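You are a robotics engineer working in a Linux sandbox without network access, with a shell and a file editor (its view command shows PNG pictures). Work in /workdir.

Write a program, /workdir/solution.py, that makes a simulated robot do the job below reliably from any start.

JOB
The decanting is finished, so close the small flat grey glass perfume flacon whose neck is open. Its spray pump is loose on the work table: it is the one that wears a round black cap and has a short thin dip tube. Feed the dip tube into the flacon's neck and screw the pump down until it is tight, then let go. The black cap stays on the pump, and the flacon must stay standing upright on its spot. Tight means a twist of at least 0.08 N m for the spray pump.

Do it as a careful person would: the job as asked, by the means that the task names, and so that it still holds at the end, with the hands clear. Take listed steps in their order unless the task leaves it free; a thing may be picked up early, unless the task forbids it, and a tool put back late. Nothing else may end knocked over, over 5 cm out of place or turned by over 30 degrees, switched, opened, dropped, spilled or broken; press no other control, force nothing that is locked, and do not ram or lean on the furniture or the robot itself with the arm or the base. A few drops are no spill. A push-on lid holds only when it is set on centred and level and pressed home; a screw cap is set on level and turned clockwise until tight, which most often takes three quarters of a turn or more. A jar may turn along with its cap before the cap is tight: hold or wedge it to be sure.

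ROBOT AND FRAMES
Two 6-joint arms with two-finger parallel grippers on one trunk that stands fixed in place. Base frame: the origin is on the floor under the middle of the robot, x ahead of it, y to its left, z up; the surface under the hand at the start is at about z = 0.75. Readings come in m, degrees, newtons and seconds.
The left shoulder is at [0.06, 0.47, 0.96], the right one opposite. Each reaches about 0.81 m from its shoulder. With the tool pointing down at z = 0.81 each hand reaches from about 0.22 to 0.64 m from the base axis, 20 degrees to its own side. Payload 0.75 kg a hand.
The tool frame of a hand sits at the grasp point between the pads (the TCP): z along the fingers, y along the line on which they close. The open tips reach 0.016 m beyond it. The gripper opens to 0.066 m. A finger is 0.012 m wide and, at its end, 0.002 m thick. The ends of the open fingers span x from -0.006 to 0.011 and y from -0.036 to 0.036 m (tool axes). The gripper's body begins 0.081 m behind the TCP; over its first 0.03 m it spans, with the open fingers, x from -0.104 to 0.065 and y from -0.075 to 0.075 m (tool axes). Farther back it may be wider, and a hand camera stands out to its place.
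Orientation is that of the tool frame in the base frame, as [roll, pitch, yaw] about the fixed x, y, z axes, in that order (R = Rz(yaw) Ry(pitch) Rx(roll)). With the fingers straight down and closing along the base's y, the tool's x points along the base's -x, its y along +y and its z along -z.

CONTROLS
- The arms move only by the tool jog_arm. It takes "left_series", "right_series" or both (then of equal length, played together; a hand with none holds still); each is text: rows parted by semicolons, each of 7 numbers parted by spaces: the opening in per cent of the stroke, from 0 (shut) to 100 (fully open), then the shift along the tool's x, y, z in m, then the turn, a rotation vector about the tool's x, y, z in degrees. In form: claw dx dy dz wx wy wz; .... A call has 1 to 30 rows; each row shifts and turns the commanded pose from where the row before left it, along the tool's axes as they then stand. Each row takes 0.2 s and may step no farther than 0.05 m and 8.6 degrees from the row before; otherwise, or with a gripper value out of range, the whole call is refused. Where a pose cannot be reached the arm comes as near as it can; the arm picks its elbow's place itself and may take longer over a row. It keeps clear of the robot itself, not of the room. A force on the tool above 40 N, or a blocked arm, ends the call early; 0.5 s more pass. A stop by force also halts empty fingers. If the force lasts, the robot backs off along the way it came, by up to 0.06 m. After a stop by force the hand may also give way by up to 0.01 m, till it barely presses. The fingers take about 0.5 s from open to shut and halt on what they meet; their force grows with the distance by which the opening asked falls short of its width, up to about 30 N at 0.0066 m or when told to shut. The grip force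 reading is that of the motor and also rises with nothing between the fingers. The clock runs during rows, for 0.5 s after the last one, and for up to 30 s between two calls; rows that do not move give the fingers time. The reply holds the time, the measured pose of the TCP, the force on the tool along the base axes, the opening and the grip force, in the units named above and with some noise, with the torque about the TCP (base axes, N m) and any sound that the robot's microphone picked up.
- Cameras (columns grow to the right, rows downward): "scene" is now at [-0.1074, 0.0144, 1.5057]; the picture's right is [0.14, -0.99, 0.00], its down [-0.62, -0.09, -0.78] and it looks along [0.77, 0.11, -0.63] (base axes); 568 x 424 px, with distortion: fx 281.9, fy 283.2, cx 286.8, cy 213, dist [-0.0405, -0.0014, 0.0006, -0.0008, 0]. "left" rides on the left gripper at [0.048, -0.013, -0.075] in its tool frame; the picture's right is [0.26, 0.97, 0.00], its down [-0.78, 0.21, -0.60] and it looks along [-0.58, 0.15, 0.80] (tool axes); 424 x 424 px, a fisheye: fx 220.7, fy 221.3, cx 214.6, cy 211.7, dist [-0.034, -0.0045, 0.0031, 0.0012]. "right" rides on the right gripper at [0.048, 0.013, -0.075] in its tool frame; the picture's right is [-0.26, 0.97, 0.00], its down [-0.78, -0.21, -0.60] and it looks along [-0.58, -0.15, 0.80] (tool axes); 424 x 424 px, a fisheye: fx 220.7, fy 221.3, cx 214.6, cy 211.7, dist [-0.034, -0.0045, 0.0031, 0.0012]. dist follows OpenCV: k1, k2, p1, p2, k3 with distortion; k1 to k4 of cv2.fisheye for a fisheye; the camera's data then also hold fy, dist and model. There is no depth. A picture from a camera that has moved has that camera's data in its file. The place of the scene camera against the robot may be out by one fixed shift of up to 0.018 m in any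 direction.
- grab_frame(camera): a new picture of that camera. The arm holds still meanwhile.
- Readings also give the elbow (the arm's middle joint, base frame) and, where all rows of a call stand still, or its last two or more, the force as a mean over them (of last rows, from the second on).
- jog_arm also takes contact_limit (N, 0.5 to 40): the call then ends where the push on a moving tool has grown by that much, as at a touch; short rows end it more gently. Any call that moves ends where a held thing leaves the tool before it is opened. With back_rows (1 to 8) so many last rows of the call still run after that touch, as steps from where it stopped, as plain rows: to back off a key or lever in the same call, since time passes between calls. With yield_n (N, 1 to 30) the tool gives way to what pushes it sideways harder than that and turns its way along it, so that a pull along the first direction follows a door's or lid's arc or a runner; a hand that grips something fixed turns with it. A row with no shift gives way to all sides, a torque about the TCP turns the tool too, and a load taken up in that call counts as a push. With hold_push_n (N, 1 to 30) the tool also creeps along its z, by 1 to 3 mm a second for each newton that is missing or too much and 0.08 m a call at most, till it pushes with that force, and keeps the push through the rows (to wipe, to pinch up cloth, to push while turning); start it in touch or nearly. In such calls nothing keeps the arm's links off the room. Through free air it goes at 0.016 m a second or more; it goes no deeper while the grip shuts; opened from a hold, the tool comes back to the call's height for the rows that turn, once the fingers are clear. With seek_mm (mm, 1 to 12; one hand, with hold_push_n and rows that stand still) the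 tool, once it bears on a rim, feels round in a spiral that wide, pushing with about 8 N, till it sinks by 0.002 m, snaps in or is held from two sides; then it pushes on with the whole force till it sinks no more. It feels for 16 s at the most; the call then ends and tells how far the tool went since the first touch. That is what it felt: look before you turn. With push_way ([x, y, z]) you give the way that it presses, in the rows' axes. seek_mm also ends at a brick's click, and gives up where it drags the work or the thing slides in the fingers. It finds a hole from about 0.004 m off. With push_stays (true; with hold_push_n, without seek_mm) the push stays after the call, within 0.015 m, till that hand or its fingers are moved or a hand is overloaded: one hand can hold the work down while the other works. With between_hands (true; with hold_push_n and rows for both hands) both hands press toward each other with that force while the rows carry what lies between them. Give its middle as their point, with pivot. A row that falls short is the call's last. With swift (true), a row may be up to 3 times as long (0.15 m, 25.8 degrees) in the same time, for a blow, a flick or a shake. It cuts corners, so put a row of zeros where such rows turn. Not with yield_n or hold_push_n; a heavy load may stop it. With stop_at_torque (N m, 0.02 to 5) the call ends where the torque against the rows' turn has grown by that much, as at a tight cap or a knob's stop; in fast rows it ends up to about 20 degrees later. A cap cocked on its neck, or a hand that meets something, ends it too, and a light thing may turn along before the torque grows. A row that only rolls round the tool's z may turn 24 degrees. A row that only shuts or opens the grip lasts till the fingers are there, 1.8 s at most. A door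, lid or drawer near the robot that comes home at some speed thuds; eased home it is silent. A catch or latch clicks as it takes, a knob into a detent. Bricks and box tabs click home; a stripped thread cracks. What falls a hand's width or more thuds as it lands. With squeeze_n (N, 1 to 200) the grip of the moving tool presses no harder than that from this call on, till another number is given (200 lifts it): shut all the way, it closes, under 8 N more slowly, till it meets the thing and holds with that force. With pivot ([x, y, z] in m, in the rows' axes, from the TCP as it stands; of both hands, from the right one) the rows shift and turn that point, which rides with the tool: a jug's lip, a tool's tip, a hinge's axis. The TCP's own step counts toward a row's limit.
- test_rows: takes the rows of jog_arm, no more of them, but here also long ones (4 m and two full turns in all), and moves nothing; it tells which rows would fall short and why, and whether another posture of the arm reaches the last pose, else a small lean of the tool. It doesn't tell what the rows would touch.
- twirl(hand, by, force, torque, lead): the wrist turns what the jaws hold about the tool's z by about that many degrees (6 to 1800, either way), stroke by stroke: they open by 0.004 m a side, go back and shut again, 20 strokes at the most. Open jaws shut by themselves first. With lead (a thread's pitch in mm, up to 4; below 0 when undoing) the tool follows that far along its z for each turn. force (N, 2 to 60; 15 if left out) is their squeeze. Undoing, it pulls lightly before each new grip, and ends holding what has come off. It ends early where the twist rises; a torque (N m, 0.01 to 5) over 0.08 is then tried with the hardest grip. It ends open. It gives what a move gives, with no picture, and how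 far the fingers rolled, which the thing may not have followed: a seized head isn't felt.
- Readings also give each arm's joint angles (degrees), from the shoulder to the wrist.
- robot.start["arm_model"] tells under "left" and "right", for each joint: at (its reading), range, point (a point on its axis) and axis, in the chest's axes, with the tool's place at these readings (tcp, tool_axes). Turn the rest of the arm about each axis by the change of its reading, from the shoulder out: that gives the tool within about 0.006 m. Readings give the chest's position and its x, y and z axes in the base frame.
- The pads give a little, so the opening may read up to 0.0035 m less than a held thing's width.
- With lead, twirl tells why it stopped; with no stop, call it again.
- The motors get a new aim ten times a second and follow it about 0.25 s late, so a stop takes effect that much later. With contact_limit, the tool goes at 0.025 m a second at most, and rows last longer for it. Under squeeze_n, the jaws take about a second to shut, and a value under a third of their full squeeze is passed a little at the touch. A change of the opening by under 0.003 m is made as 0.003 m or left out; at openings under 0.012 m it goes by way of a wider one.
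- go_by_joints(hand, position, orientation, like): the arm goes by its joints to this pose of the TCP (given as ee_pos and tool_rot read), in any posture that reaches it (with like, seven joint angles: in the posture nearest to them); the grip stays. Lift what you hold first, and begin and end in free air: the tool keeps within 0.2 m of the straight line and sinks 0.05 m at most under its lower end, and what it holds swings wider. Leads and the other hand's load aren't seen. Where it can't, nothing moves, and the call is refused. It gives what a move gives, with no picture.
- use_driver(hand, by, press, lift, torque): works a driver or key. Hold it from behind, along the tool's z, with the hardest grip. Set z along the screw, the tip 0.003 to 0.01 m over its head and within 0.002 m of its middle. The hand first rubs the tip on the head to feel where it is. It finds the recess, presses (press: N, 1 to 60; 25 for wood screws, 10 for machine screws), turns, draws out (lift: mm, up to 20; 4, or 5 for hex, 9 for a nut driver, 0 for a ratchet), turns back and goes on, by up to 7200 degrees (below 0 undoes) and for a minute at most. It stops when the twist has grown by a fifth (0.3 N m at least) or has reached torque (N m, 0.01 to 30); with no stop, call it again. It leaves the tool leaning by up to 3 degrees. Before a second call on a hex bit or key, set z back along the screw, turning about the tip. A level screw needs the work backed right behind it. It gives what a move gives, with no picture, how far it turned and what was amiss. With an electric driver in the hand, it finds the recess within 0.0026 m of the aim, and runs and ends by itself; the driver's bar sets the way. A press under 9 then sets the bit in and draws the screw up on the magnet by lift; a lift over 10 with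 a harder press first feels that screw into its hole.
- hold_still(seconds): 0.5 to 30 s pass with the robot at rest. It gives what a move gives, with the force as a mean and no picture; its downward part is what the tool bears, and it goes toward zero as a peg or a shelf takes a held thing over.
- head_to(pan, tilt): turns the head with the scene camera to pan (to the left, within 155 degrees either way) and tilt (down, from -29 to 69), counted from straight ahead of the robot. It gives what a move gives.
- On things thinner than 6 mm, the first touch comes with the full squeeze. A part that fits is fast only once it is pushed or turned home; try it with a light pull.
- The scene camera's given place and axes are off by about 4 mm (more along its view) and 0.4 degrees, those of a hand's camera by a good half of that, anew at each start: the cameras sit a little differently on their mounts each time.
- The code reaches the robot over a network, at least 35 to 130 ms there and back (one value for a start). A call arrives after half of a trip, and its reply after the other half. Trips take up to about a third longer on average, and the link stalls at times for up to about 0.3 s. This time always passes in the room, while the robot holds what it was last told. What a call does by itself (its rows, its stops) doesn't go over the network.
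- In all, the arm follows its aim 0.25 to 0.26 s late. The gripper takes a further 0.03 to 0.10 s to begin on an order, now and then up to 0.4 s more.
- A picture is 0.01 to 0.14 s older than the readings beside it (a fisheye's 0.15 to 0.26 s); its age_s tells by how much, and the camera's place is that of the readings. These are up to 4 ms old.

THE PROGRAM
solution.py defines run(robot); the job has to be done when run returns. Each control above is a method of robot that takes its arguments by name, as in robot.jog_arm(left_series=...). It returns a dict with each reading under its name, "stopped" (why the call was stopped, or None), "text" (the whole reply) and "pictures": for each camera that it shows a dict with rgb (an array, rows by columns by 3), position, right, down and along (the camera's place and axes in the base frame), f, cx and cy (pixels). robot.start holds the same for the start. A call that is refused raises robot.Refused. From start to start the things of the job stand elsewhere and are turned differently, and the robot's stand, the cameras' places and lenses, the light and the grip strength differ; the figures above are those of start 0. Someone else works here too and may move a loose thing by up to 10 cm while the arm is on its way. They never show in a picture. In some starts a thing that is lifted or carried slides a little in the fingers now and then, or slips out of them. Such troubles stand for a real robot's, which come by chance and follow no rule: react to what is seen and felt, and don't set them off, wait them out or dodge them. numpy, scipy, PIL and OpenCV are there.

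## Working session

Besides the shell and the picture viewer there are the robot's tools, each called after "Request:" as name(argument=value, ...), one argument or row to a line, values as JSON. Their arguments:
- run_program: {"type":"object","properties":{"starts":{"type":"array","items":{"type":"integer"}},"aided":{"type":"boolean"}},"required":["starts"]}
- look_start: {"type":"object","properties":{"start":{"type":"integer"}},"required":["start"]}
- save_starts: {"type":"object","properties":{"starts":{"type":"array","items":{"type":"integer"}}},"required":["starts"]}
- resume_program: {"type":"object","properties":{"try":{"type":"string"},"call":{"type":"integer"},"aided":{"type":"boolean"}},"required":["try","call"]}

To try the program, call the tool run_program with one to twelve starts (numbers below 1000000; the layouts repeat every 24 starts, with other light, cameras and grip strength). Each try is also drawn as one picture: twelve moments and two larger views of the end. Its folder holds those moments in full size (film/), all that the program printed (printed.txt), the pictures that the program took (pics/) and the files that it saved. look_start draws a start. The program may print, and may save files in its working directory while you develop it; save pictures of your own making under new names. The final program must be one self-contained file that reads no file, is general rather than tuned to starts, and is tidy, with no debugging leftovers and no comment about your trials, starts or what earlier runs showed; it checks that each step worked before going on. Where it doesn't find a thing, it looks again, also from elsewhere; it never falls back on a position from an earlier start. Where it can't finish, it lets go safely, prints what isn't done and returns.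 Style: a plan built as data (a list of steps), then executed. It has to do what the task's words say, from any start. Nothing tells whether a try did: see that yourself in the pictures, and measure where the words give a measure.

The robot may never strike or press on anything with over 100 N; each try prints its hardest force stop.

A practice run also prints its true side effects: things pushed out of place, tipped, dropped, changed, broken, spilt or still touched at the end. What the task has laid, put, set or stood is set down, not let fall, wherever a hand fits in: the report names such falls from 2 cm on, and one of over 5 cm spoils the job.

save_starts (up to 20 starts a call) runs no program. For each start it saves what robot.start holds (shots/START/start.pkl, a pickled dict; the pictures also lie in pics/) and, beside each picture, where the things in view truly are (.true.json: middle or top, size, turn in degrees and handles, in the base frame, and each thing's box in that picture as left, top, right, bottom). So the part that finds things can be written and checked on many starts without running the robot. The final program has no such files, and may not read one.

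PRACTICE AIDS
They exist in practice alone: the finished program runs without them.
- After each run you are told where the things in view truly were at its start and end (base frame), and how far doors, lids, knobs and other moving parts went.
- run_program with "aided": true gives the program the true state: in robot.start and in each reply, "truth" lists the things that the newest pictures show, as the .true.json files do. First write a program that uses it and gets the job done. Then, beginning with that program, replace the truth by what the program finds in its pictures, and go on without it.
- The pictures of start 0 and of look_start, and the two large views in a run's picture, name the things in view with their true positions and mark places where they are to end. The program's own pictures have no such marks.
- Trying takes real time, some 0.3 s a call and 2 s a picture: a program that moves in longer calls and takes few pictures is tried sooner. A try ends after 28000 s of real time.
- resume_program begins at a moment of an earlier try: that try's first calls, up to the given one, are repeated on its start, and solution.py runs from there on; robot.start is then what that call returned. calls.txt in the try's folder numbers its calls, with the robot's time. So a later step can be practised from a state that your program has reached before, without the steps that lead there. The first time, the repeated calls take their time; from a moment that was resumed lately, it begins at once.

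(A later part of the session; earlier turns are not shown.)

```bash
cd /workdir; ls; wc -l src/*.py; cat src/e_job.py
```

```text
W.pkl
W2.pkl
an1.py
an2.py
an3.py
an4.py
an5.py
an6.py
build.sh
cam.py
dev
e1.py
ed.py
fit0.pkl
fit1.pkl
grips.pkl
lab.pkl
lab2.pkl
lib0.py
m.png
m1.png
mont.py
pics
runs
shots
solution.py
src
src_030
src_032
src_047
src_050
start0
t1.py
t_c.py
t_c2.py
t_close.py
t_d.py
t_d1.py
t_d2.py
t_d3.py
t_de.py
t_dn.py
t_dv.py
t_finger.py
t_fits.py
t_g.sh
t_gd.py
t_gd2.py
t_j.py
t_k.py
t_l.py
t_l2.py
t_last.py
t_ld.py
t_mask.py
t_one.py
t_pics.py
t_plan.py
t_s.py
t_scene.py
t_search.py
t_seat.py
t_sum.py
t_v.py
t_wood.py
t_z.py
tab.py
tools.py
v0.pkl
v1.pkl
v2.pkl
v3.pkl
v4.pkl
  103 src/a_geometry.py
  373 src/b_vision.py
  270 src/c_arm.py
  228 src/d_planning.py
  592 src/e_job.py
   59 src/h_plan.py
 1625 total


# ---------------------------------------------------------------- the job

WORK_CENTRE, WORK_HALF = np.array([0.42, 0.0, TABLE]), (0.23, 0.32)
COMB = list(product((0.34, 0.49), (0.0, 0.17, -0.17)))
MIDWAY = np.array([0.33, 0.0, TABLE])   # both arms reach here
AROUND = np.arange(0, 360, 10)
FEED_GRIP = (FEED_SLANT, 180)
STAND_OFF = 0.05                        # from this far back the feeding hand sees the whole flacon
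SCREW_OPENING = 0.046
DRIFT = 0.007                           # a flacon dragged farther than this is slid back
THREAD = 400                            # degrees that take the pump past the end of its thread
PUSH, MOST_PUSH = 9, 15                 # N; they keep the flacon from turning, yet do not prise the cap off the pump
SLOW, QUICK = 0.6, 3.0                  # the paces of the strokes
LAST_TWIST, PROOF = 56, 10              # degrees of the quick twist, and how many of them the flacon must follow

# What has become of the pump.
LOST, AWKWARD, CARRIED, HANDY = "not found", "lying awkwardly", "being moved", "lying within reach"
HELD, SUNK, ON_NECK = "in the hand", "held on the neck", "loose on the neck"
THREADED, SLIPPING = "on the thread but not tight", "not turning with its cap"
TIGHT, DONE = "tight but unchecked", "done"


class Job:
    def __init__(self, robot):
        self.link = Link(robot)
        self.arms = [Arm(self.link, side) for side in ("left", "right")]
        self.views = [View(robot.start["pictures"]["scene"])]
        self.table = Table(self.views[0])
        self.surveys = 0
        self.state = LOST
        self.pump = None                # where it lies
        self.arm = None                 # the arm that works it
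        self.blind = []                 # the tool's axes wherever a hovering hand could not make out the pump
        self.feeds = []                 # the azimuths from which feeding has been tried
        self.feeds_in_grip = 0          # and how often since the pump was last picked up
        self.watched = None             # the flacon and the held pump as the other hand's camera sees them
        self.stroke = None
        self.push = PUSH
        self.turned = 0.0               # degrees by which the pump has been screwed down

    def other(self, arm):
        return self.arms[arm is self.arms[0]]

    @property
    def mouth(self):
        return np.r_[self.table.flacon.place[:2], TABLE + FLACON_HEIGHT]

    @property
    def cap(self):
        """The cap on the neck, where the last picture put it."""
        place, axes, score = self.table.flacon
        return Sight(place + SEATED * axes[:, 2], axes, score)

    @property
    def yaw(self):
        return azimuth(self.table.flacon.axes[:, 0])

    # ---- moving about

    def travel(self, arm, place, axes):
        goal = arm.linkage.joints(place, axes)
        if arm.linkage.slack(goal) < -9:
            raise Setback(f"the {arm.side} arm cannot reach there")
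        arm.follow(route(self.table, arm, self.other(arm), goal), pace=0.7 if arm.load else 1.0)

    def park(self, arm):
        toward = 25 * arm.linkage.sign
        place = arm.linkage.shoulder + 0.25 * heading(toward) + 0.07 * UP
        if length(place - arm.place) > 0.03:
            self.travel(arm, place, leaning(toward, 0))

    def park_both(self):
        for arm in sorted(self.arms, key=lambda arm: -arm.place[2]):
            self.park(arm)

    def backdrop_cost(self, target, sights):
        """How poorly a thing would stand out from what lies behind it along these lines of sight."""
        behind = target + sights * ((target[2] - TABLE) / np.maximum(-sights[..., 2:], 0.01))
        return dazzle(sights) + np.minimum(shortfall(self.table.room(behind), 0.03, 0.025), 3)

    def look_at(self, target, distance, slope):
        """A picture of a target, taken by an empty hand from about this distance and elevation."""
        options = []
        for arm in self.arms:
            places, axes, sights = viewpoints(arm, target)
            costs = (self.table.cost(arm, places, axes, FULL_OPENING) + self.backdrop_cost(target, sights)
                     + ((length(sights) - distance) / 0.03) ** 2 + ((elevation(sights) - slope) / 12) ** 2
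                     + shortfall(places[:, 2], TABLE + 0.11, 0.005)
                     + np.abs(arm.linkage.joints(places, axes) - arm.joints).max(1) / 100)
            best = np.argmin(costs)
            options.append((np.inf if arm.load else costs[best], arm, places[best], axes[best]))
        _, arm, place, axes = options[cheapest([option[0] for option in options], "look at the table")[0]]
        self.park(self.other(arm))
        arm.open(FULL_OPENING)
        self.travel(arm, place, axes)
        return arm.view()

    # ---- finding the things

    def find_flacon(self):
        self.park_both()
        self.link.call("head_to", pan=(0, 10, -10)[self.surveys % 3], tilt=52)
        self.surveys += 1
        self.views = [self.link.view("scene")]
        self.table.chart(self.views[0])
        self.table.flacon = self.locate(search_any_flacon if self.feeds else search_flacon, FLACON_SURE, "the flacon")

    def inspect_neck(self):
        """Once feeding has been tried, the pump may stand on the neck or have fallen off it."""
        if not (self.feeds and self.capped(self.look_at(self.mouth, 0.16, 55), 0.03)):
            self.state = LOST
        elif self.state == LOST:
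            self.state = ON_NECK

    def find_pump(self):
        if self.feeds and self.capped(self.views[-1], 0.01):
            self.state = ON_NECK
        else:
            self.pump = self.locate(search_pump, PUMP_SURE, "the pump")
            self.judge_lie()

    def locate(self, search, sure, name):
        """Follow the head camera's leads, and then comb the table, until a hand's picture shows the thing."""
        def best_in(view):
            below = np.r_[view.eye[:2], TABLE]
            return ranked(sight for sight in search(view, below, 1.2 * (view.eye[2] - TABLE))
                          if elevation(sight.place - view.eye) > 38 and self.table.room(sight.place) > -0.015)[0]

        leads = [lead.place for lead in search(self.views[0], WORK_CENTRE, WORK_HALF)[:3]
                 if lead.score > 0.15 and self.table.room(lead.place) > -0.015]
        best = ranked(map(best_in, self.views[1:]))[0]
        for lead in leads + COMB:
            if best.score > sure:
                break
            self.views.append(self.look_at(np.r_[lead[:2], TABLE + 0.02], 0.2, 70))
            best = best_in(self.views[-1])
        if best.score <= sure:
            raise Setback(f"{name} is not to be seen on the table")
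        return best

    def sight_pump(self, view):
        """Find the lying pump in a close picture, near where it was or farther off."""
        for half in (0.05, 0.14):
            self.pump = ranked([search_pump(view, self.pump.place, half)[0], self.pump._replace(score=PUMP_SURE)])[0]
            if self.pump.score > PUMP_SURE:
                return self.follow_pump(view, 0.003)
        raise Setback("the pump is not where it was seen")

    def follow_pump(self, view, doubt, table=TABLE):
        self.pump = view.at_height(refine(pump_score, view, self.pump, doubt, 0, spin=3, depth=0.005), table + CAP_RADIUS)
        if self.pump.score < PUMP_SEEN:
            raise Setback("the pump is no longer under the hand")

    def sight_flacon(self, view):
        """The flacon in a close picture, near where it was."""
        sight = seek(body_score, view, Sight(self.mouth, about("z", self.yaw), 0), 0.03, SPINS[1:-1])
        sight = refine(open_score, view, sight, 0.002, 1.5, spin=2, depth=0.003, pitch=1)
        if sight.score < FLACON_SEEN:
            raise Setback("the flacon is not where it was seen")
        return sight

    def capped(self, view, reach, tilt=np.eye(3), lean=3):
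        """Whether a close picture shows the cap standing on the flacon; if so, the flacon's place is renewed."""
        flacon = seek_closed(view, self.table.flacon, reach, tilt, lean)
        self.table.flacon = flacon or self.table.flacon
        return bool(flacon)

    # ---- picking up and laying down

    def lying(self):
        """The lying pump's place and the azimuth of its tube."""
        return self.pump.place, azimuth(self.pump.axes[:, 2])

    def grip_cost(self, arm, cap, tube, slant, spin, roll=0.0):
        """How awkward grips are, and how poor the view of the pump is from over them."""
        places, axes = grip_pose(cap, tube, slant, spin, roll)
        sights = cap - places - HOVER * UP - axes @ arm.camera
        return (self.table.cost(arm, places, axes, PICK_OPENING, HOVER) + (roll / 12) ** 2
                + dazzle(sights) + shortfall(elevation(sights), 62, 6)
                + sum(shortfall(length(length(axes - tried)), 0.9, 0.25) for tried in self.blind))

    def feed_costs(self, arm, towards):
        """How awkward it is to feed the tube with the fingers pointing to these azimuths."""
        near = feed_pose(self.mouth, towards, SEATED)
        far = feed_pose(self.mouth - STAND_OFF * heading(towards), towards, TUBE_END + 0.025)
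        return (np.maximum(self.table.cost(arm, *near, 0, 0.07, flacon=False), self.table.cost(arm, *far, 0, flacon=False))
                + self.backdrop_cost(self.mouth, heading(towards) - 0.6 * UP))

    def plan_feed_grip(self):
        """The arm and grip that take the pump as it lies so that it can be stood upright over the neck."""
        costs = [self.grip_cost(arm, *self.lying(), *FEED_GRIP) + self.feed_costs(arm, AROUND).min()
                 for arm in self.arms]
        return min(costs), self.arms[np.argmin(costs)], FEED_GRIP

    def staging_spots(self):
        """Places and azimuths at which the pump would lie well for the feeding grip, with their costs."""
        x, y, tubes = choices(np.arange(0.27, 0.48, 0.03), np.arange(-0.24, 0.25, 0.03), range(0, 360, 15))
        spots = np.column_stack([x, y, np.full_like(x, TABLE + CAP_RADIUS)])
        costs = np.min([np.maximum(*(self.grip_cost(arm, spots, tubes + off, *FEED_GRIP) for off in (-10, 10)))
                        + self.feed_costs(arm, AROUND).min() for arm in self.arms], 0)
        costs = np.minimum(costs, 25 + 100 * length(spots - MIDWAY))
        for point in (spots, spots + TUBE_END * heading(tubes), spots - 0.1 * heading(tubes)):
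            costs += shortfall(self.table.from_flacon(point), 0.07, 0.02)
        costs += shortfall(self.table.room(spots), 0.07, 0.02) + length(spots - self.pump.place) / 0.3
        few = np.argsort(costs)[:600]
        return spots[few], tubes[few], costs[few]

    def plan_carry(self):
        """The arm and grip that can take the pump as it lies and lay it on a good staging spot."""
        spots, tubes, costs = self.staging_spots()
        grips = choices(range(-50, 41, 5), (0, 180), range(-24, 25, 8))
        plans = []
        for arm in self.arms:
            picks = self.grip_cost(arm, *self.lying(), *grips) + (grips[0] / 30) ** 2
            for k in np.argsort(picks)[:12]:
                onward = (costs + self.grip_cost(arm, spots, tubes, *grips[:2, k])).min()
                plans.append((picks[k] + onward, arm, tuple(grips[:, k])))
        return min(plans, key=lambda plan: plan[0])

    def hover_over_pump(self, planner):
        """Hover over the pump and plan anew by what the hand sees, until the plan holds; gives its arm and grip."""
        plan = planner()
        for _ in range(4):
            cost, arm, grip = plan
            cheapest([cost], "take the pump")
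            self.park(self.other(arm))
            arm.open(FULL_OPENING)
            cap, tube = self.lying()
            place, axes = grip_pose(cap, tube, *grip)
            self.travel(arm, np.r_[place[:2], TABLE + 0.018 + HOVER], axes)
            view = arm.view()
            self.blind.append(axes)
            self.sight_pump(view)
            self.blind.pop()
            flacon = search_flacon(view, self.pump.place, 0.12)[0]
            if flacon.score > FLACON_SURE:
                self.table.flacon = flacon
            plan = planner()
            near = length((self.pump.place - cap)[:2]) < 0.03 and abs(wrap(self.lying()[1] - tube)) < 20
            if near and self.grip_cost(arm, *self.lying(), *grip) < min(cost, plan[0]) + 3:
                return arm, grip
        raise Setback("the hand does not come to rest over the pump")

    def pick_up(self, planner, state):
        """Go down round the cap until the fingertips touch the table, grip it and lift it."""
        self.arm, grip = self.hover_over_pump(planner)
        arm = self.arm
        arm.open(PICK_OPENING)
        for height, within, doubt in ((0.06, 0.003, 0.004), (0.03, 0.002, 0.003), (0.014, 0.0015, 0.002)):
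            place, axes = grip_pose(*self.lying(), *grip)
            arm.move(place + height * UP, axes, within)
            self.follow_pump(arm.view(), doubt)
        arm.lower(0.028, line=grip_pose(*self.lying(), *grip))
        arm.relax()
        self.follow_pump(arm.view(), 0.002, arm.place[2] + lowest_tip(arm.axes))
        load = arm.in_tool(self.pump)
        arm.shut(30)
        if not arm.holds_cap():
            raise Setback("the fingers missed the cap")
        arm.load = Sight(load.place * [1, 0, 1], frame(load.axes[:, 2] * [1, 0, 1], np.array([0, 1.0, 0])), 0)
        self.state = state
        arm.move(arm.place + HOVER * UP)
        if self.see_load(arm.view()).score < PUMP_SEEN:
            raise Setback("the pump is not to be seen in the fingers")

    def see_load(self, view, shown=TUBE_END):
        """The pump in the fingers, as it sat there before unless it has plainly shifted or pivoted."""
        arm, score = self.arm, partial(pump_score, shown=shown)
        if not arm.holds_cap():
            raise Setback("the pump has slipped out of the fingers")
        before = arm.in_base(arm.load)
        pump = track(score, view, before, 0.0005)
        if shown == TUBE_END:
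            pivoted = seek(score, view, before, 0.009, np.outer(range(-60, 61, 6), arm.axes[:, 1]))
            pump = pivoted if pivoted.score > pump.score + 0.15 else pump
        if pump.score > TUBE_SEEN:
            arm.load = arm.in_tool(pump)
        return arm.in_base(arm.load)._replace(score=pump.score)
< truncated lines 362-373 >
... axes @ arm.load.place + 0.012 * UP, axes)
        if not arm.lower(0.035, 0.0025):
            raise Setback("the table does not take the pump")
        arm.relax()
        self.pump, self.state = arm.in_base(arm.load), LOST
        arm.open(2 * CAP_RADIUS + 0.006)
        arm.open(PICK_OPENING)
        arm.move(arm.place + HOVER * UP)
        self.sight_pump(arm.view())
        self.judge_lie()

    def judge_lie(self):
        self.state = HANDY if self.plan_feed_grip()[0] < 8 else AWKWARD

    def take_to_move(self):
        self.pick_up(self.plan_carry, CARRIED)

    def take_to_feed(self):
        self.feeds_in_grip = 0
        self.pick_up(self.plan_feed_grip, HELD)

    # ---- feeding the tube into the neck

    def plan_feed(self):
        """The azimuth to which the feeder's fingers point, and a pose from which the other hand looks across them."""
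        arm, watcher, mouth = self.arm, self.other(self.arm), self.mouth
        places, axes, sights = viewpoints(watcher, mouth)
        views = (self.table.cost(watcher, places, axes, FULL_OPENING)
                 + sum(self.backdrop_cost(mouth + up * UP, sights + up * UP) for up in (0.01, 0.02, 0.03, 0.04))
                 + (length(sights) / 0.12) ** 2 + ((elevation(sights) - 38) / 9) ** 2)
        few = np.argsort(views)[:200]
        cover = balls(watcher, watcher.linkage.joints(places[few], axes[few]), FULL_OPENING)
        lines = mouth - sights[few, None] * np.linspace(0.3, 1, 8)[:, None], np.full(8, 0.012)
        costs = self.feed_costs(arm, AROUND)[:, None] + views[few]
        for row, toward in zip(costs, AROUND):
            row += ((1 - np.abs(np.sin(np.radians(azimuth(sights[few]) - toward)))) / 0.15) ** 2
            own = [balls(arm, arm.linkage.joints(*feed_pose(mouth - back * heading(toward), toward, height)), 0)
                   for back, height in ((0, SEATED), (0, 0.05), (0, 0.08), (STAND_OFF, 0.07))]
            gap = np.min([gap_between(cover, each) for each in own], 0)
            row += np.where(gap > 0.015, shortfall(gap, 0.04, 0.01), np.inf)
            row += shortfall(gap_between(lines, own[1]), 0.005, 0.005)
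            row += sum(shortfall(abs(wrap(toward - tried)), 30, 10) for tried in self.feeds)
        i, k = cheapest(costs, "feed the tube and watch it")
        self.feeds.append(AROUND[i])
        return AROUND[i], places[few[k]], axes[few[k]]

    def come_over_neck(self):
        """Hold the pump upright over the flacon, with the other hand's camera looking on."""
        arm, watcher = self.arm, self.other(self.arm)
        self.feeds_in_grip += 1
        toward, *watching = self.plan_feed()
        axes = feed_pose(self.mouth, toward, 0)[1]
        axes = righting(axes @ arm.load.axes[:, 2]) @ axes
        self.park(watcher)
        watcher.open(FULL_OPENING)
        self.travel(arm, self.mouth + (TUBE_END + 0.025) * UP - STAND_OFF * heading(toward) - axes @ arm.load.place, axes)
        self.travel(watcher, *watching)
        watched, flacon = (self.sight_flacon(hand.view()) for hand in (watcher, arm))
        arm.move(flacon.place + (TUBE_END + 0.018) * UP - axes @ arm.load.place, axes, 0.002)
        flacon = refine(body_score, view := arm.view(), flacon, 0.004, 1.5, spin=2, depth=0.002)
        self.table.flacon = refine(open_score, view, flacon, 0.0015, 1, spin=1, depth=0.002)
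        pump = self.see_load(view)
        self.watched = watched, arm.in_tool(pump._replace(place=pump.place + watched.place - self.table.flacon.place))

    def sight_mouth(self, shown):
        """The way from the cap to the mouth and the tube's direction, by the pictures of both hands.

        Each camera tells well how the neck lies to the side of the tube, and poorly how far behind it."""
        arm, view, score = self.arm, self.arm.view(), open_score if shown else body_score
        self.table.flacon = refine(score, view, self.table.flacon, 0.0015, 0.4, spin=0.5, depth=0.0005)
        sightings = [(view.eye, self.see_load(view, shown), self.table.flacon)]
        view, (flacon, load) = self.other(arm).view(), self.watched
        flacon, pump, whole = track(score, view, flacon, 0.0001), arm.in_base(load), shown == TUBE_END
        if whole:
            pump = seek(pump_score, view, pump, 0.015, offsets(13, 6) @ np.eye(3)[:2])
        pump = refine(partial(pump_score, shown=shown), view, pump, 0.002, 2 if whole else 0.5, depth=0.002 * whole)
        sightings.append((view.eye, pump, flacon))
        self.watched = flacon, arm.in_tool(pump)
        if whole and (min(flacon.score, self.table.flacon.score) < 0.75 * FLACON_SEEN or pump.score < 0.9 * TUBE_SEEN):
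            raise Setback("the neck or the tube is out of sight")
        axes = arm.in_base(arm.load).axes
        ways, ups = [], [(np.eye(3) / 5 ** 2, UP @ axes)]
        for eye, pump, flacon in sightings:
            basis = pump.axes.T @ frame(pump.place + shown * pump.axes[:, 2] - eye, pump.axes[:, 2])
            ways.append((basis / np.square([0.0003, 0.0015, 0.008]) @ basis.T, (flacon.place - pump.place) @ pump.axes))
            ups.append((np.outer(basis[:, 0], basis[:, 0]) / 1.5 ** 2, flacon.axes[:, 2] @ pump.axes))
        way, up = (np.linalg.solve(sum(w for w, _ in pairs), sum(w @ v for w, v in pairs)) for pairs in (ways, ups))
        axes = righting(-axes @ unit(up)) @ axes
        return axes @ way, axes[:, 2]

    def aim_tube(self):
        """Stand the pump upright with the tip of its tube just over the mouth."""
        arm = self.arm
        for attempt in range(7):
            way, tube = self.sight_mouth(TUBE_END)
            miss, lean = length((way - TUBE_END * tube)[:2]), np.degrees(length(tube[:2]))
            if miss < 0.003 and lean < 2 + attempt / 2 and -way[2] < TUBE_END + 0.012:
                return
            axes, tube = (righting(tube) @ arm.axes, -UP) if lean > 2 else (arm.axes, tube)
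            over = way + (0.007 + min(miss, 0.008) / 3) * UP - TUBE_END * tube
            arm.move(arm.in_base(arm.load).place + over - axes @ arm.load.place, axes, 0.001)
        raise Setback("the tube's tip does not settle over the mouth")

    def enter(self, end, shown, clearance, depth, tries):
        """Lower the part of the pump that ends at `end` this deep into the mouth; gives the tool's height at the rim.

        Each time that it lands on the rim, the odds of where the mouth truly is are revised."""
        arm, hole = self.arm, Hole(clearance)
        for attempt in range(tries):
            if attempt % 5 == 0:
                way, tube = self.sight_mouth(shown)
                rim, axes = arm.place + way - end * tube, arm.axes
                if length((rim - arm.place)[:2]) > 0.007:
                    raise Setback("the tube is not in line with the neck")
            if not arm.lower(arm.place[2] - rim[2] + depth, line=(rim + hole.likeliest(), axes)):
                return rim[2]
            hole.missed(arm.place - rim)
            arm.move(np.r_[arm.place[:2], max(rim[2], arm.place[2]) + 0.006], axes)
        raise Setback("the pump does not go down into the neck")

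    def feed_tube(self):
        self.enter(TUBE_END, TUBE_END, 0.0025, 0.014, 6)

    def sink_housing(self):
        """Bring the pump down onto the thread; from then on the flacon would come along if it were lifted."""
        for _ in range(2):
            rim = self.enter(HOUSING_END, 0.033, 0.001, 0.007, 25)
            self.state = SUNK
            self.arm.lower(0.016)
            if -self.sight_mouth(0)[0][2] < HOUSING_END - 0.004:
                return self.seat_collar(rim - HOUSING_END + SEATED + 0.002)
            self.state = HELD
            self.arm.move(self.arm.place + 0.006 * UP)
        raise Setback("the neck does not take the pump")

    def seat_collar(self, seated):
        """While the tool stays over this height, the collar may stand on the rim: feel round until it drops over it."""
        arm, hole = self.arm, Hole(0.001)
        rim, axes = arm.place, arm.axes
        for _ in range(6):
            if arm.place[2] < max(seated, rim[2] - 0.003):
                return
            hole.missed(arm.place - rim)
            arm.move(np.r_[arm.place[:2], rim[2] + 0.004], axes)
            arm.lower(0.014, line=(rim + hole.likeliest(), axes))

    def leave_pump(self):
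        arm = self.arm
        arm.relax()
        self.table.flacon = self.table.flacon._replace(place=self.mouth)
        self.state = ON_NECK
        arm.open(2 * CAP_RADIUS + 0.004)
        arm.open(0.044)
        arm.move(arm.place + 0.06 * UP - 0.02 * arm.axes[:, 2])

    # ---- screwing the pump down

    def plan_stroke(self):
        """The long, upright clockwise stroke round the cap that suits best."""
        plans = []
        for arm, lean, spin in product(self.arms, range(0, 41, 4), (0, 180)):
            firsts = leaning(np.arange(0, 360, 5), lean, spin)
            axes = arm.tilt @ firsts
            places = screw_place(self.mouth + SEATED * UP, axes)
            costs = self.table.cost(arm, places, axes, SCREW_OPENING, 0.01, flacon=False)
            joints = arm.linkage.joints(places, axes)
            costs[np.abs(joints - np.roll(joints, 1, 0)).max(1) > 20] = np.inf
            for span in (150, 120, 90, 70):
                along = np.array([np.roll(costs, k) for k in range(span // 5 + 1)])
                worst = 4 * along.max(0) + np.abs(np.roll(joints[:, 5], span // 10)) / 500
                plans.append((worst.min() + lean / 8 + (150 - span) / 40, Stroke(arm, firsts[np.argmin(worst)], span)))
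        return plans[cheapest([plan[0] for plan in plans], "turn the cap")[0]][1]

    def sight_cap(self, reach, lean=3):
        view = self.arm.view()
        if not self.capped(view, reach, self.arm.tilt, lean):
            raise Setback("the cap is not to be seen on the flacon")
        return view

    def approach_cap(self):
        """Bring the open fingers down round the cap, as they stand at the end of a stroke."""
        self.stroke = self.plan_stroke()
        arm = self.arm = self.stroke.arm
        self.park(self.other(arm))
        arm.open(FULL_OPENING)
        axes = self.stroke.axes(1.0)
        self.travel(arm, screw_place(self.mouth + SEATED * UP, axes) - 0.07 * axes[:, 2], axes)
        for reach, back in ((0.03, 0.03), (0.008, 0.005)):
            self.sight_cap(reach)
            arm.move(screw_place(self.cap.place, axes) - back * axes[:, 2], axes, 0.002)
        self.learn_stroke()

    def learn_stroke(self):
        """Go back along the stroke with open fingers and see, at three places, how the hand must stand."""
        arm, stroke = self.arm, self.stroke
        arm.open(FULL_OPENING)
        for share in (1.0, 0.5, 0.0):
            axes = stroke.axes(share)
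            arm.move(screw_place(stroke.caps.get(share, self.cap.place), axes) + 0.003 * UP, axes, 0.002, pace=1.0)
            stroke.learn(share, self.sight_cap(0.012).eye, self.cap)
        arm.open(SCREW_OPENING)

    def come_round(self):
        """Bring the open fingers to the beginning of the stroke; gives the angle by which the flacon has turned."""
        yaw, (place, axes) = self.yaw, self.stroke.pose(0.0)
        self.arm.move(place + 0.002 * UP, axes, pace=1.0)
        self.sight_cap(0.012, lean=0.7)
        self.stroke.renew(self.cap.place)
        return wrap(yaw - self.yaw - 70, 180) + 70

    def grip_cap(self):
        """Take hold of the cap, and slide the flacon back by it if the strokes have dragged it from its spot."""
        arm, stroke = self.arm, self.stroke
        arm.move(*stroke.pose(0.0), within=0.001)
        arm.relax()
        arm.shut(30)
        if not arm.holds_cap():
            raise Setback("the fingers missed the cap")
        if length(stroke.drift) > DRIFT:
            start = arm.place
            arm.move(start - stroke.drift, pace=0.3)
            stroke.shift((arm.place - start) * LEVEL)

    def release_cap(self):
        self.arm.relax()
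        self.arm.open(SCREW_OPENING)
        self.arm.move(self.arm.place + 0.006 * UP)

    def twist(self, angle, pace, ease=0):
        """Grip the cap, bear down on it so that the table holds the flacon, turn it and let go."""
        self.grip_cap()
        self.arm.bear_along([], self.push - ease)
        self.arm.bear_along(self.stroke.path(angle), self.push - ease, pace)
        self.release_cap()

    def start_thread(self):
        """The first stroke also sets the pump level, so the stroke is learned anew after it."""
        self.twist(self.stroke.span, SLOW)
        self.state, self.turned = THREADED, 0.0
        self.learn_stroke()

    def run_down(self):
        """Turn the pump to the end of its thread, bearing down harder if the flacon turns along."""
        for _ in range(12):
            if self.turned > THREAD:
                return
            angle = min(self.stroke.span, THREAD - self.turned + 30)
            self.twist(angle, SLOW)
            followed = self.come_round()
            self.turned += angle - followed
            if followed > max(angle / 4, PROOF):
                self.push = min(self.push + 3, MOST_PUSH)
        raise Setback("the pump does not run down its thread")

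    def tighten(self):
        """A quick twist carries the pressed-down flacon round only through a tight pump and a cap that is fast on it."""
        for ease in (0, 2, 4):
            self.twist(LAST_TWIST, QUICK, ease)
            if self.come_round() > PROOF:
                self.state = TIGHT
                return
            self.twist(self.stroke.span, SLOW)
            self.come_round()
        self.state = SLIPPING
        raise Setback("the twist does not reach the flacon")

    def press_cap_home(self):
        """Lift the cap a little, put it back and press it onto the pump."""
        arm = self.arm
        self.grip_cap()
        line = arm.place, arm.axes
        arm.move(arm.place + 0.018 * UP, pace=0.3)
        arm.lower(0.026, line=line)
        arm.bear_along([], MOST_PUSH)
        self.release_cap()
        self.state, self.turned = THREADED, 0.0
        self.come_round()

    def check_closed(self):
        if not self.capped(self.look_at(self.mouth, 0.16, 55), 0.03):
            raise Setback("the cap is not to be seen on the flacon")
        self.park_both()
        self.state = DONE

    # ---- after a setback

    def back_off(self):
        """Let go of a pump that stands on the neck, and raise both hands."""
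        if self.state == SUNK:
            self.leave_pump()
        for arm in self.arms:
            if arm.load and not arm.holds_cap():
                arm.load, self.state = None, LOST
            if not arm.load and arm.opening < PICK_OPENING:
                arm.relax()
                arm.open(PICK_OPENING)
            arm.rise(TABLE + 0.135)
        if self.state in (AWKWARD, HANDY):
            self.state = LOST
        if self.state == HELD and self.feeds_in_grip >= 2:
            self.state = CARRIED
```

```bash
cd /workdir; cat src/c_arm.py src/h_plan.py
```

```text
# ---------------------------------------------------------------- arms

FULL_OPENING = 0.066
REACH = 0.578                                           # farther out, joint friction reads as a large force
PLAY = np.array([0.16, 0.63, 0.4, 0.2, 0.2, 0.2])       # degrees by which friction holds each joint back
MOST_BIAS = np.array([0.3, 0.4, 0.7, 0.8, 0.8, 0.8])    # and by which its sag may differ from the usual
STIFFNESS = np.array([5.0, 5.4, 7.0, 1.0, 1.0, 1.0])    # N m per degree
SHOULDER = np.eye(6)[1]

Posture = namedtuple("Posture", "place axes elbow wrist")


class Linkage:
    """Kinematics of one arm, for many poses at once, with the wrist always bent the same way."""

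    def __init__(self, start, side):
        model = start["arm_model"][side]
        shoulder, elbow, wrist = np.array(model["point"])[[1, 3, 5]]
        self.sign = -1 if side == "left" else 1
        self.shoulder = np.array(start["chest position"]) + shoulder
        self.upper, self.fore = length(elbow - shoulder), length(wrist - elbow)
        self.hand = length(np.array(model["tcp"]) - wrist)
        ahead = (elbow - shoulder) @ heading(self.sign * model["at"][0])
        self.crank = np.degrees(np.arctan2(ahead, (elbow - shoulder)[2])) - model["at"][1]
        self.limits = np.delete(np.array(model["range"]), 2, 0) + [4, -4]
        self.limits[2, 0] = self.bend(REACH) + self.crank
        self.limits[4, 0] = 12

    def bend(self, distance):
        cosine = (distance ** 2 - self.upper ** 2 - self.fore ** 2) / (2 * self.upper * self.fore)
        return np.degrees(np.arccos(np.clip(cosine, -1, 1)))

    def posture(self, joints):
        q = np.moveaxis(np.asarray(joints), -1, 0)
        base = about("z", self.sign * q[0])
        elbow = self.shoulder + (base @ about("y", q[1] + self.crank))[..., 2] * self.upper
        fore = base @ about("y", q[1] + q[2])
        wrist = elbow + fore[..., 2] * self.fore
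        axes = fore @ about("z", self.sign * q[3]) @ about("y", q[4]) @ about("z", self.sign * q[5])
        return Posture(wrist + axes[..., 2] * self.hand, axes, elbow, wrist)

    def joints(self, place, axes):
        wrist = place - axes[..., 2] * self.hand - self.shoulder
        bend = self.bend(length(wrist))
        lifted = np.arctan2(self.fore * np.sin(np.radians(bend)), self.upper + self.fore * np.cos(np.radians(bend)))
        pitch = np.degrees(np.arctan2(length(wrist[..., :2]), wrist[..., 2]) - lifted)
        m = np.swapaxes(about("z", azimuth(wrist)) @ about("y", pitch + bend), -1, -2) @ axes
        return np.stack([self.sign * azimuth(wrist), pitch - self.crank, bend + self.crank,
                         self.sign * azimuth(m[..., 2]), np.degrees(np.arccos(np.clip(m[..., 2, 2], -1, 1))),
                         self.sign * np.degrees(np.arctan2(m[..., 2, 1], -m[..., 2, 0]))], -1)

    def slack(self, joints):
        """Degrees to the nearest limit; below zero where the posture is not to be used."""
        return np.minimum(joints - self.limits[:, 0], self.limits[:, 1] - joints).min(-1)

    def jacobian(self, joints):
        """Shift (m) and turn (degrees) of the tool for each degree of each joint."""
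        now, moved = self.posture(joints), self.posture(joints + 0.01 * np.eye(6))
        return np.hstack([moved.place - now.place, turn_vector(moved.axes @ now.axes.T)]).T / 0.01

    def band(self, joints):
        """The middle and the half width of the commands that leave these joints standing.

        The shoulder sags and sticks the more, the farther out it carries the wrist."""
        out = length((self.posture(joints).wrist - self.shoulder)[:2])
        return joints + SHOULDER * (0.72 - 2.8 * out), PLAY + SHOULDER * 1.1 * out

    def bearing(self, joints, force):
        """By how much the commands must lead for the tool to bear down with this force."""
        return -np.degrees(self.jacobian(joints)[2]) * force / STIFFNESS


class Link:
    """The robot and its latest readings."""

    def __init__(self, robot):
        self.robot, self.readings = robot, robot.start

    def call(self, control, **arguments):
        try:
            reply = getattr(self.robot, control)(**arguments)
        except self.robot.Refused as refusal:
            raise Setback(f"{control} was refused: {refusal}") from refusal
        self.readings = {**self.readings, **reply}
        return reply

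    def view(self, camera, hand=None):
        return View(self.call("grab_frame", camera=camera)["pictures"][camera], hand)


class Arm:
    """One arm, steered by its joints so that their play and sag can be allowed for."""

    def __init__(self, link, side):
        self.link, self.side = link, side
        self.linkage = Linkage(link.robot.start, side)
        self.camera = np.array([0.048, 0.013 * self.linkage.sign, -0.075])
        self.opening = min(float(self.read("gripper_width")), FULL_OPENING)
        self.load = None            # the held pump, in the tool's frame
        self.aim = self.joints      # the joints as commanded
        self.bias = np.zeros(6)     # how far the friction's band has been found to be off
        self.tilt = np.eye(3)       # how the true vertical leans in this arm's readings, over the flacon

    def read(self, name):
        return np.array(self.link.readings[f"{self.side}_{name}"], float)

    @property
    def place(self):
        return self.read("ee_pos")

    @property
    def axes(self):
        return Rotation.from_euler("xyz", self.read("tool_rot"), degrees=True).as_matrix()

    @property
    def joints(self):
        """The joint readings, refined by the finer reading of the tool's place."""
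        joints = np.delete(self.read("joint angles"), 2)
        miss = self.place - self.linkage.posture(joints).place
        system = np.vstack([self.linkage.jacobian(joints)[:3] * 1000, np.eye(6)])
        return joints + np.linalg.lstsq(system, np.r_[miss * 1000, np.zeros(6)], rcond=None)[0]

    @property
    def strain(self):
        """Where each command lies within the friction's band: at -1 or 1 the joint is about to move."""
        middle, play = self.linkage.band(self.joints)
        return (self.aim - middle - self.bias) / play

    def in_base(self, sight):
        return Sight(self.place + self.axes @ sight.place, self.axes @ sight.axes, sight.score)

    def in_tool(self, sight):
        return Sight((sight.place - self.place) @ self.axes, self.axes.T @ sight.axes, sight.score)

    def view(self):
        return self.link.view(self.side, (self.place, self.axes, float(self.read("gripper_width"))))

    def rows(self, aims, pace):
        """Rows that lead the command through these joint values, at a share of the greatest pace."""
        joints = [self.aim]
        for aim in aims:
            fine = self.linkage.posture(np.linspace(joints[-1], aim, 9))
            shift = length(np.diff(fine.place, axis=0)).max() * 8
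            twist = length(turn_vector(fine.axes[1:] @ fine.axes[:-1].transpose(0, 2, 1))).max() * 8
            count = max(shift / 0.045, twist / 8.2, np.abs(aim - joints[-1]).max() / 10) / pace
            joints.extend(np.linspace(joints[-1], aim, max(1, int(np.ceil(count))) + 1)[1:])
        places, axes, _, _ = self.linkage.posture(np.array(joints))
        return [[*((places[i + 1] - places[i]) @ axes[i]), *turn_vector(axes[i].T @ axes[i + 1])]
                for i in range(len(joints) - 1)]

    def command(self, aims, pace=1.0, rest=1, **options):
        """Send the command through these joint values; returns why it was stopped, or None."""
        claw = 100 * self.opening / FULL_OPENING
        rows = [" ".join(f"{v:.6f}" for v in (claw, *row)) for row in self.rows(aims, pace) + [[0] * 6] * rest]
        stopped = None
        while rows and not stopped:
            series = {f"{self.side}_series": ";".join(rows[:30])}
            stopped, rows = self.link.call("jog_arm", **series, **options)["stopped"], rows[30:]
        if len(aims):
            self.aim = np.array(aims[-1])
        if stopped or np.abs(self.aim - self.joints).max() > 12:
            self.aim = self.joints
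        return stopped

    def lead(self, joints, strain, force=0.0):
        """The command that strains these joints so against their friction and bears down with a force."""
        middle, play = self.linkage.band(joints)
        return middle + self.bias + strain * play + self.linkage.bearing(joints, force)

    def follow(self, path, pace=1.0):
        """Draw the joints along a path, taking up their play wherever they reverse."""
        last, strain, aims = self.joints, self.strain, []
        for joints in path:
            way, far = np.sign(joints - last), np.abs(joints - last)
            needed = np.where(far > 1, way, np.where(far > 0.03, way * np.maximum(way * strain, 0.85), strain))
            if np.abs(needed - strain).max() > 1 and far.max() > 0.6:
                aims.append(self.lead(last, needed))
            aims.append(self.lead(joints, needed))
            last, strain = joints, needed
        stopped = self.command(aims, pace)
        if stopped:
            raise Setback(f"the {self.side} arm was stopped: {stopped}")
        if length(self.linkage.posture(last).place - self.place) > 0.012:
            raise Setback(f"something holds the {self.side} arm back")
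        self.bias = np.clip(self.bias + 0.35 * (far > 1) * np.clip(last - self.joints, -1, 1), -MOST_BIAS, MOST_BIAS)

    def bear_along(self, path, force, pace=1.0):
        """Follow a path while bearing down with about this force."""
        path = np.array([self.joints, *path])
        speed = np.gradient(path, axis=0) if len(path) > 1 else np.zeros((1, 6))
        loaded, moving = np.sign(self.linkage.bearing(path[0], force)), np.clip(np.abs(speed) / 0.15 - 0.5, 0, 1)
        strains = moving * np.sign(speed) + (1 - moving) * loaded
        stopped = self.command([self.lead(*pair, force) for pair in zip(path, strains)], pace, swift=pace > 1)
        if stopped:
            raise Setback(f"the {self.side} arm was stopped: {stopped}")

    def relax(self):
        """Take the push off the tool without moving it."""
        self.command([self.lead(self.joints, np.clip(self.strain, -0.6, 0.6) * (1 - SHOULDER))])

    def line(self, place, axes):
        """The joints along a straight line from where the tool is."""
        twist = turn_vector(axes @ self.axes.T)
        count = int(np.ceil(max(1, length(place - self.place) / 0.025, length(twist) / 8)))
        share = np.arange(1, count + 1)[:, None] / count
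        return self.linkage.joints(self.place + share * (place - self.place), turn(share * twist) @ self.axes)

    def reaches(self, path):
        jumps = np.abs(np.diff([self.joints, *path], axis=0)).max()
        return self.linkage.slack(path).min() >= min(-9, self.linkage.slack(self.joints) - 1) and jumps < 60

    def rise(self, height):
        """Bring the tool up to this height: straight where the arm can, else by the shoulder alone."""
        for level in np.arange(height, self.place[2], -0.03)[::-1]:
            path = self.line(np.r_[self.place[:2], level], self.axes)
            lift = (level - self.place[2]) / self.linkage.jacobian(self.joints)[2, 1]
            self.follow(path if self.reaches(path) else [self.joints + lift * SHOULDER], 0.6)

    def move(self, place, axes=None, within=None, pace=0.6):
        """Move in a straight line, and then trim the pose until it is right to `within` metres."""
        axes = self.axes if axes is None else axes
        path = self.line(place, axes)
        if not self.reaches(path):
            raise Setback(f"the {self.side} arm cannot reach there")
        self.follow(path, pace)
        for _ in range(4 if within else 0):
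            if length(place - self.place) < within and length(turn_vector(axes @ self.axes.T)) < 1.2:
                break
            self.trim(place, axes)

    def trim(self, place, axes):
        """A small step toward a pose that avoids reversing the stickiest joints."""
        joints, strain = self.joints, self.strain
        weights = np.repeat([1 / 0.0003, 1 / 0.5], 3)
        system = np.vstack([self.linkage.jacobian(joints) * weights[:, None], 0.7 * np.eye(6)])
        wanted = np.r_[np.r_[place - self.place, turn_vector(axes @ self.axes.T)] * weights, np.zeros(6)]
        options = []
        for used in ([0, 1, 2, 3, 4, 5], [0, 2, 3, 4, 5], [0, 3, 4, 5]):
            change = np.zeros(6)
            change[used] = np.linalg.lstsq(system[:, used], wanted, rcond=None)[0]
            reversing = (change * strain < -0.02) @ [0, 4, 1, 0, 0, 0]
            options.append((((system @ change - wanted) ** 2).sum() + reversing, change))
        self.follow([joints + min(options, key=lambda option: option[0])[1]])

    def lower(self, most, step=0.002, line=None):
        """Go down in short steps, along the plumb line of a pose, until something bears the tool; returns whether it does."""
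        start, stalls = self.place, 0
        through, axes = line or (start, self.axes)
        for _ in range(int(most / step) + 12):
            height = self.place[2]
            if stalls == 2 or start[2] - height > most - step / 2:
                break
            (self.trim if self.strain[1] > 0.7 else self.move)(np.r_[through[:2], height - step], axes)
            stalls = stalls + 1 if height - self.place[2] < 0.4 * step and self.strain[1] > 1.25 else 0
        return start[2] - self.place[2] < most - step / 2

    def open(self, opening):
        if abs(opening - self.opening) > 0.001:
            self.opening, self.load = opening, None
            self.command([], rest=2)

    def shut(self, force):
        self.opening = 0.0
        if self.command([], squeeze_n=force):
            self.command([], squeeze_n=force)

    def holds_cap(self):
        return self.opening == 0 and abs(self.read("gripper_width") - 2 * CAP_RADIUS + 0.001) < 0.004


# ---------------------------------------------------------------- the plan

Step = namedtuple("Step", "aim action when")

ON_TABLE, IN_HAND = {LOST, AWKWARD, HANDY}, {CARRIED, HELD}
ON_FLACON = {ON_NECK, THREADED, SLIPPING, TIGHT}

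PLAN = [
    Step("raise the hands", Job.back_off, {SUNK} | ON_TABLE | IN_HAND | ON_FLACON),
    Step("look at the neck", Job.inspect_neck, {LOST} | ON_FLACON),
    Step("find the flacon", Job.find_flacon, {LOST} | IN_HAND),
    Step("find the pump", Job.find_pump, {LOST}),
    Step("take the pump to move it", Job.take_to_move, {AWKWARD}),
    Step("lay the pump within reach", Job.lay_down, {CARRIED}),
    Step("take the pump to feed it", Job.take_to_feed, {HANDY}),
    Step("hold the pump over the neck", Job.come_over_neck, {HELD}),
    Step("aim the tube at the mouth", Job.aim_tube, {HELD}),
    Step("feed the tube into the neck", Job.feed_tube, {HELD}),
    Step("sink the pump onto the neck", Job.sink_housing, {HELD}),
    Step("leave the pump on the neck", Job.leave_pump, {SUNK}),
    Step("bring the fingers round the cap", Job.approach_cap, {ON_NECK, THREADED, SLIPPING}),
    Step("press the cap home on the pump", Job.press_cap_home, {SLIPPING}),
    Step("start the pump on its thread", Job.start_thread, {ON_NECK}),
    Step("screw the pump down", Job.run_down, {THREADED}),
    Step("tighten the pump", Job.tighten, {THREADED}),
    Step("let go", Job.back_off, {TIGHT}),
    Step("look at the closed flacon", Job.check_closed, {TIGHT}),
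]
RETREAT = [
    PLAN[0],
    Step("put the pump down", Job.lay_down, IN_HAND),
    Step("take the hands away", Job.park_both, ON_TABLE | ON_FLACON),
]
ROUNDS = 10


def execute(job, steps):
    """Do those of the steps that the state of the job calls for, up to the first setback."""
    try:
        for step in steps:
            if job.state in step.when:
                print(step.aim)
                step.action(job)
    except Setback as setback:
        print("setback:", setback)


def run(robot):
    job = Job(robot)
    for _ in range(ROUNDS):
        execute(job, PLAN)
        if job.state == DONE:
            print("done: the pump is tight on the flacon")
            return
    for step in RETREAT:
        execute(job, [step])
    print(f"not done: the pump is {job.state}")
```

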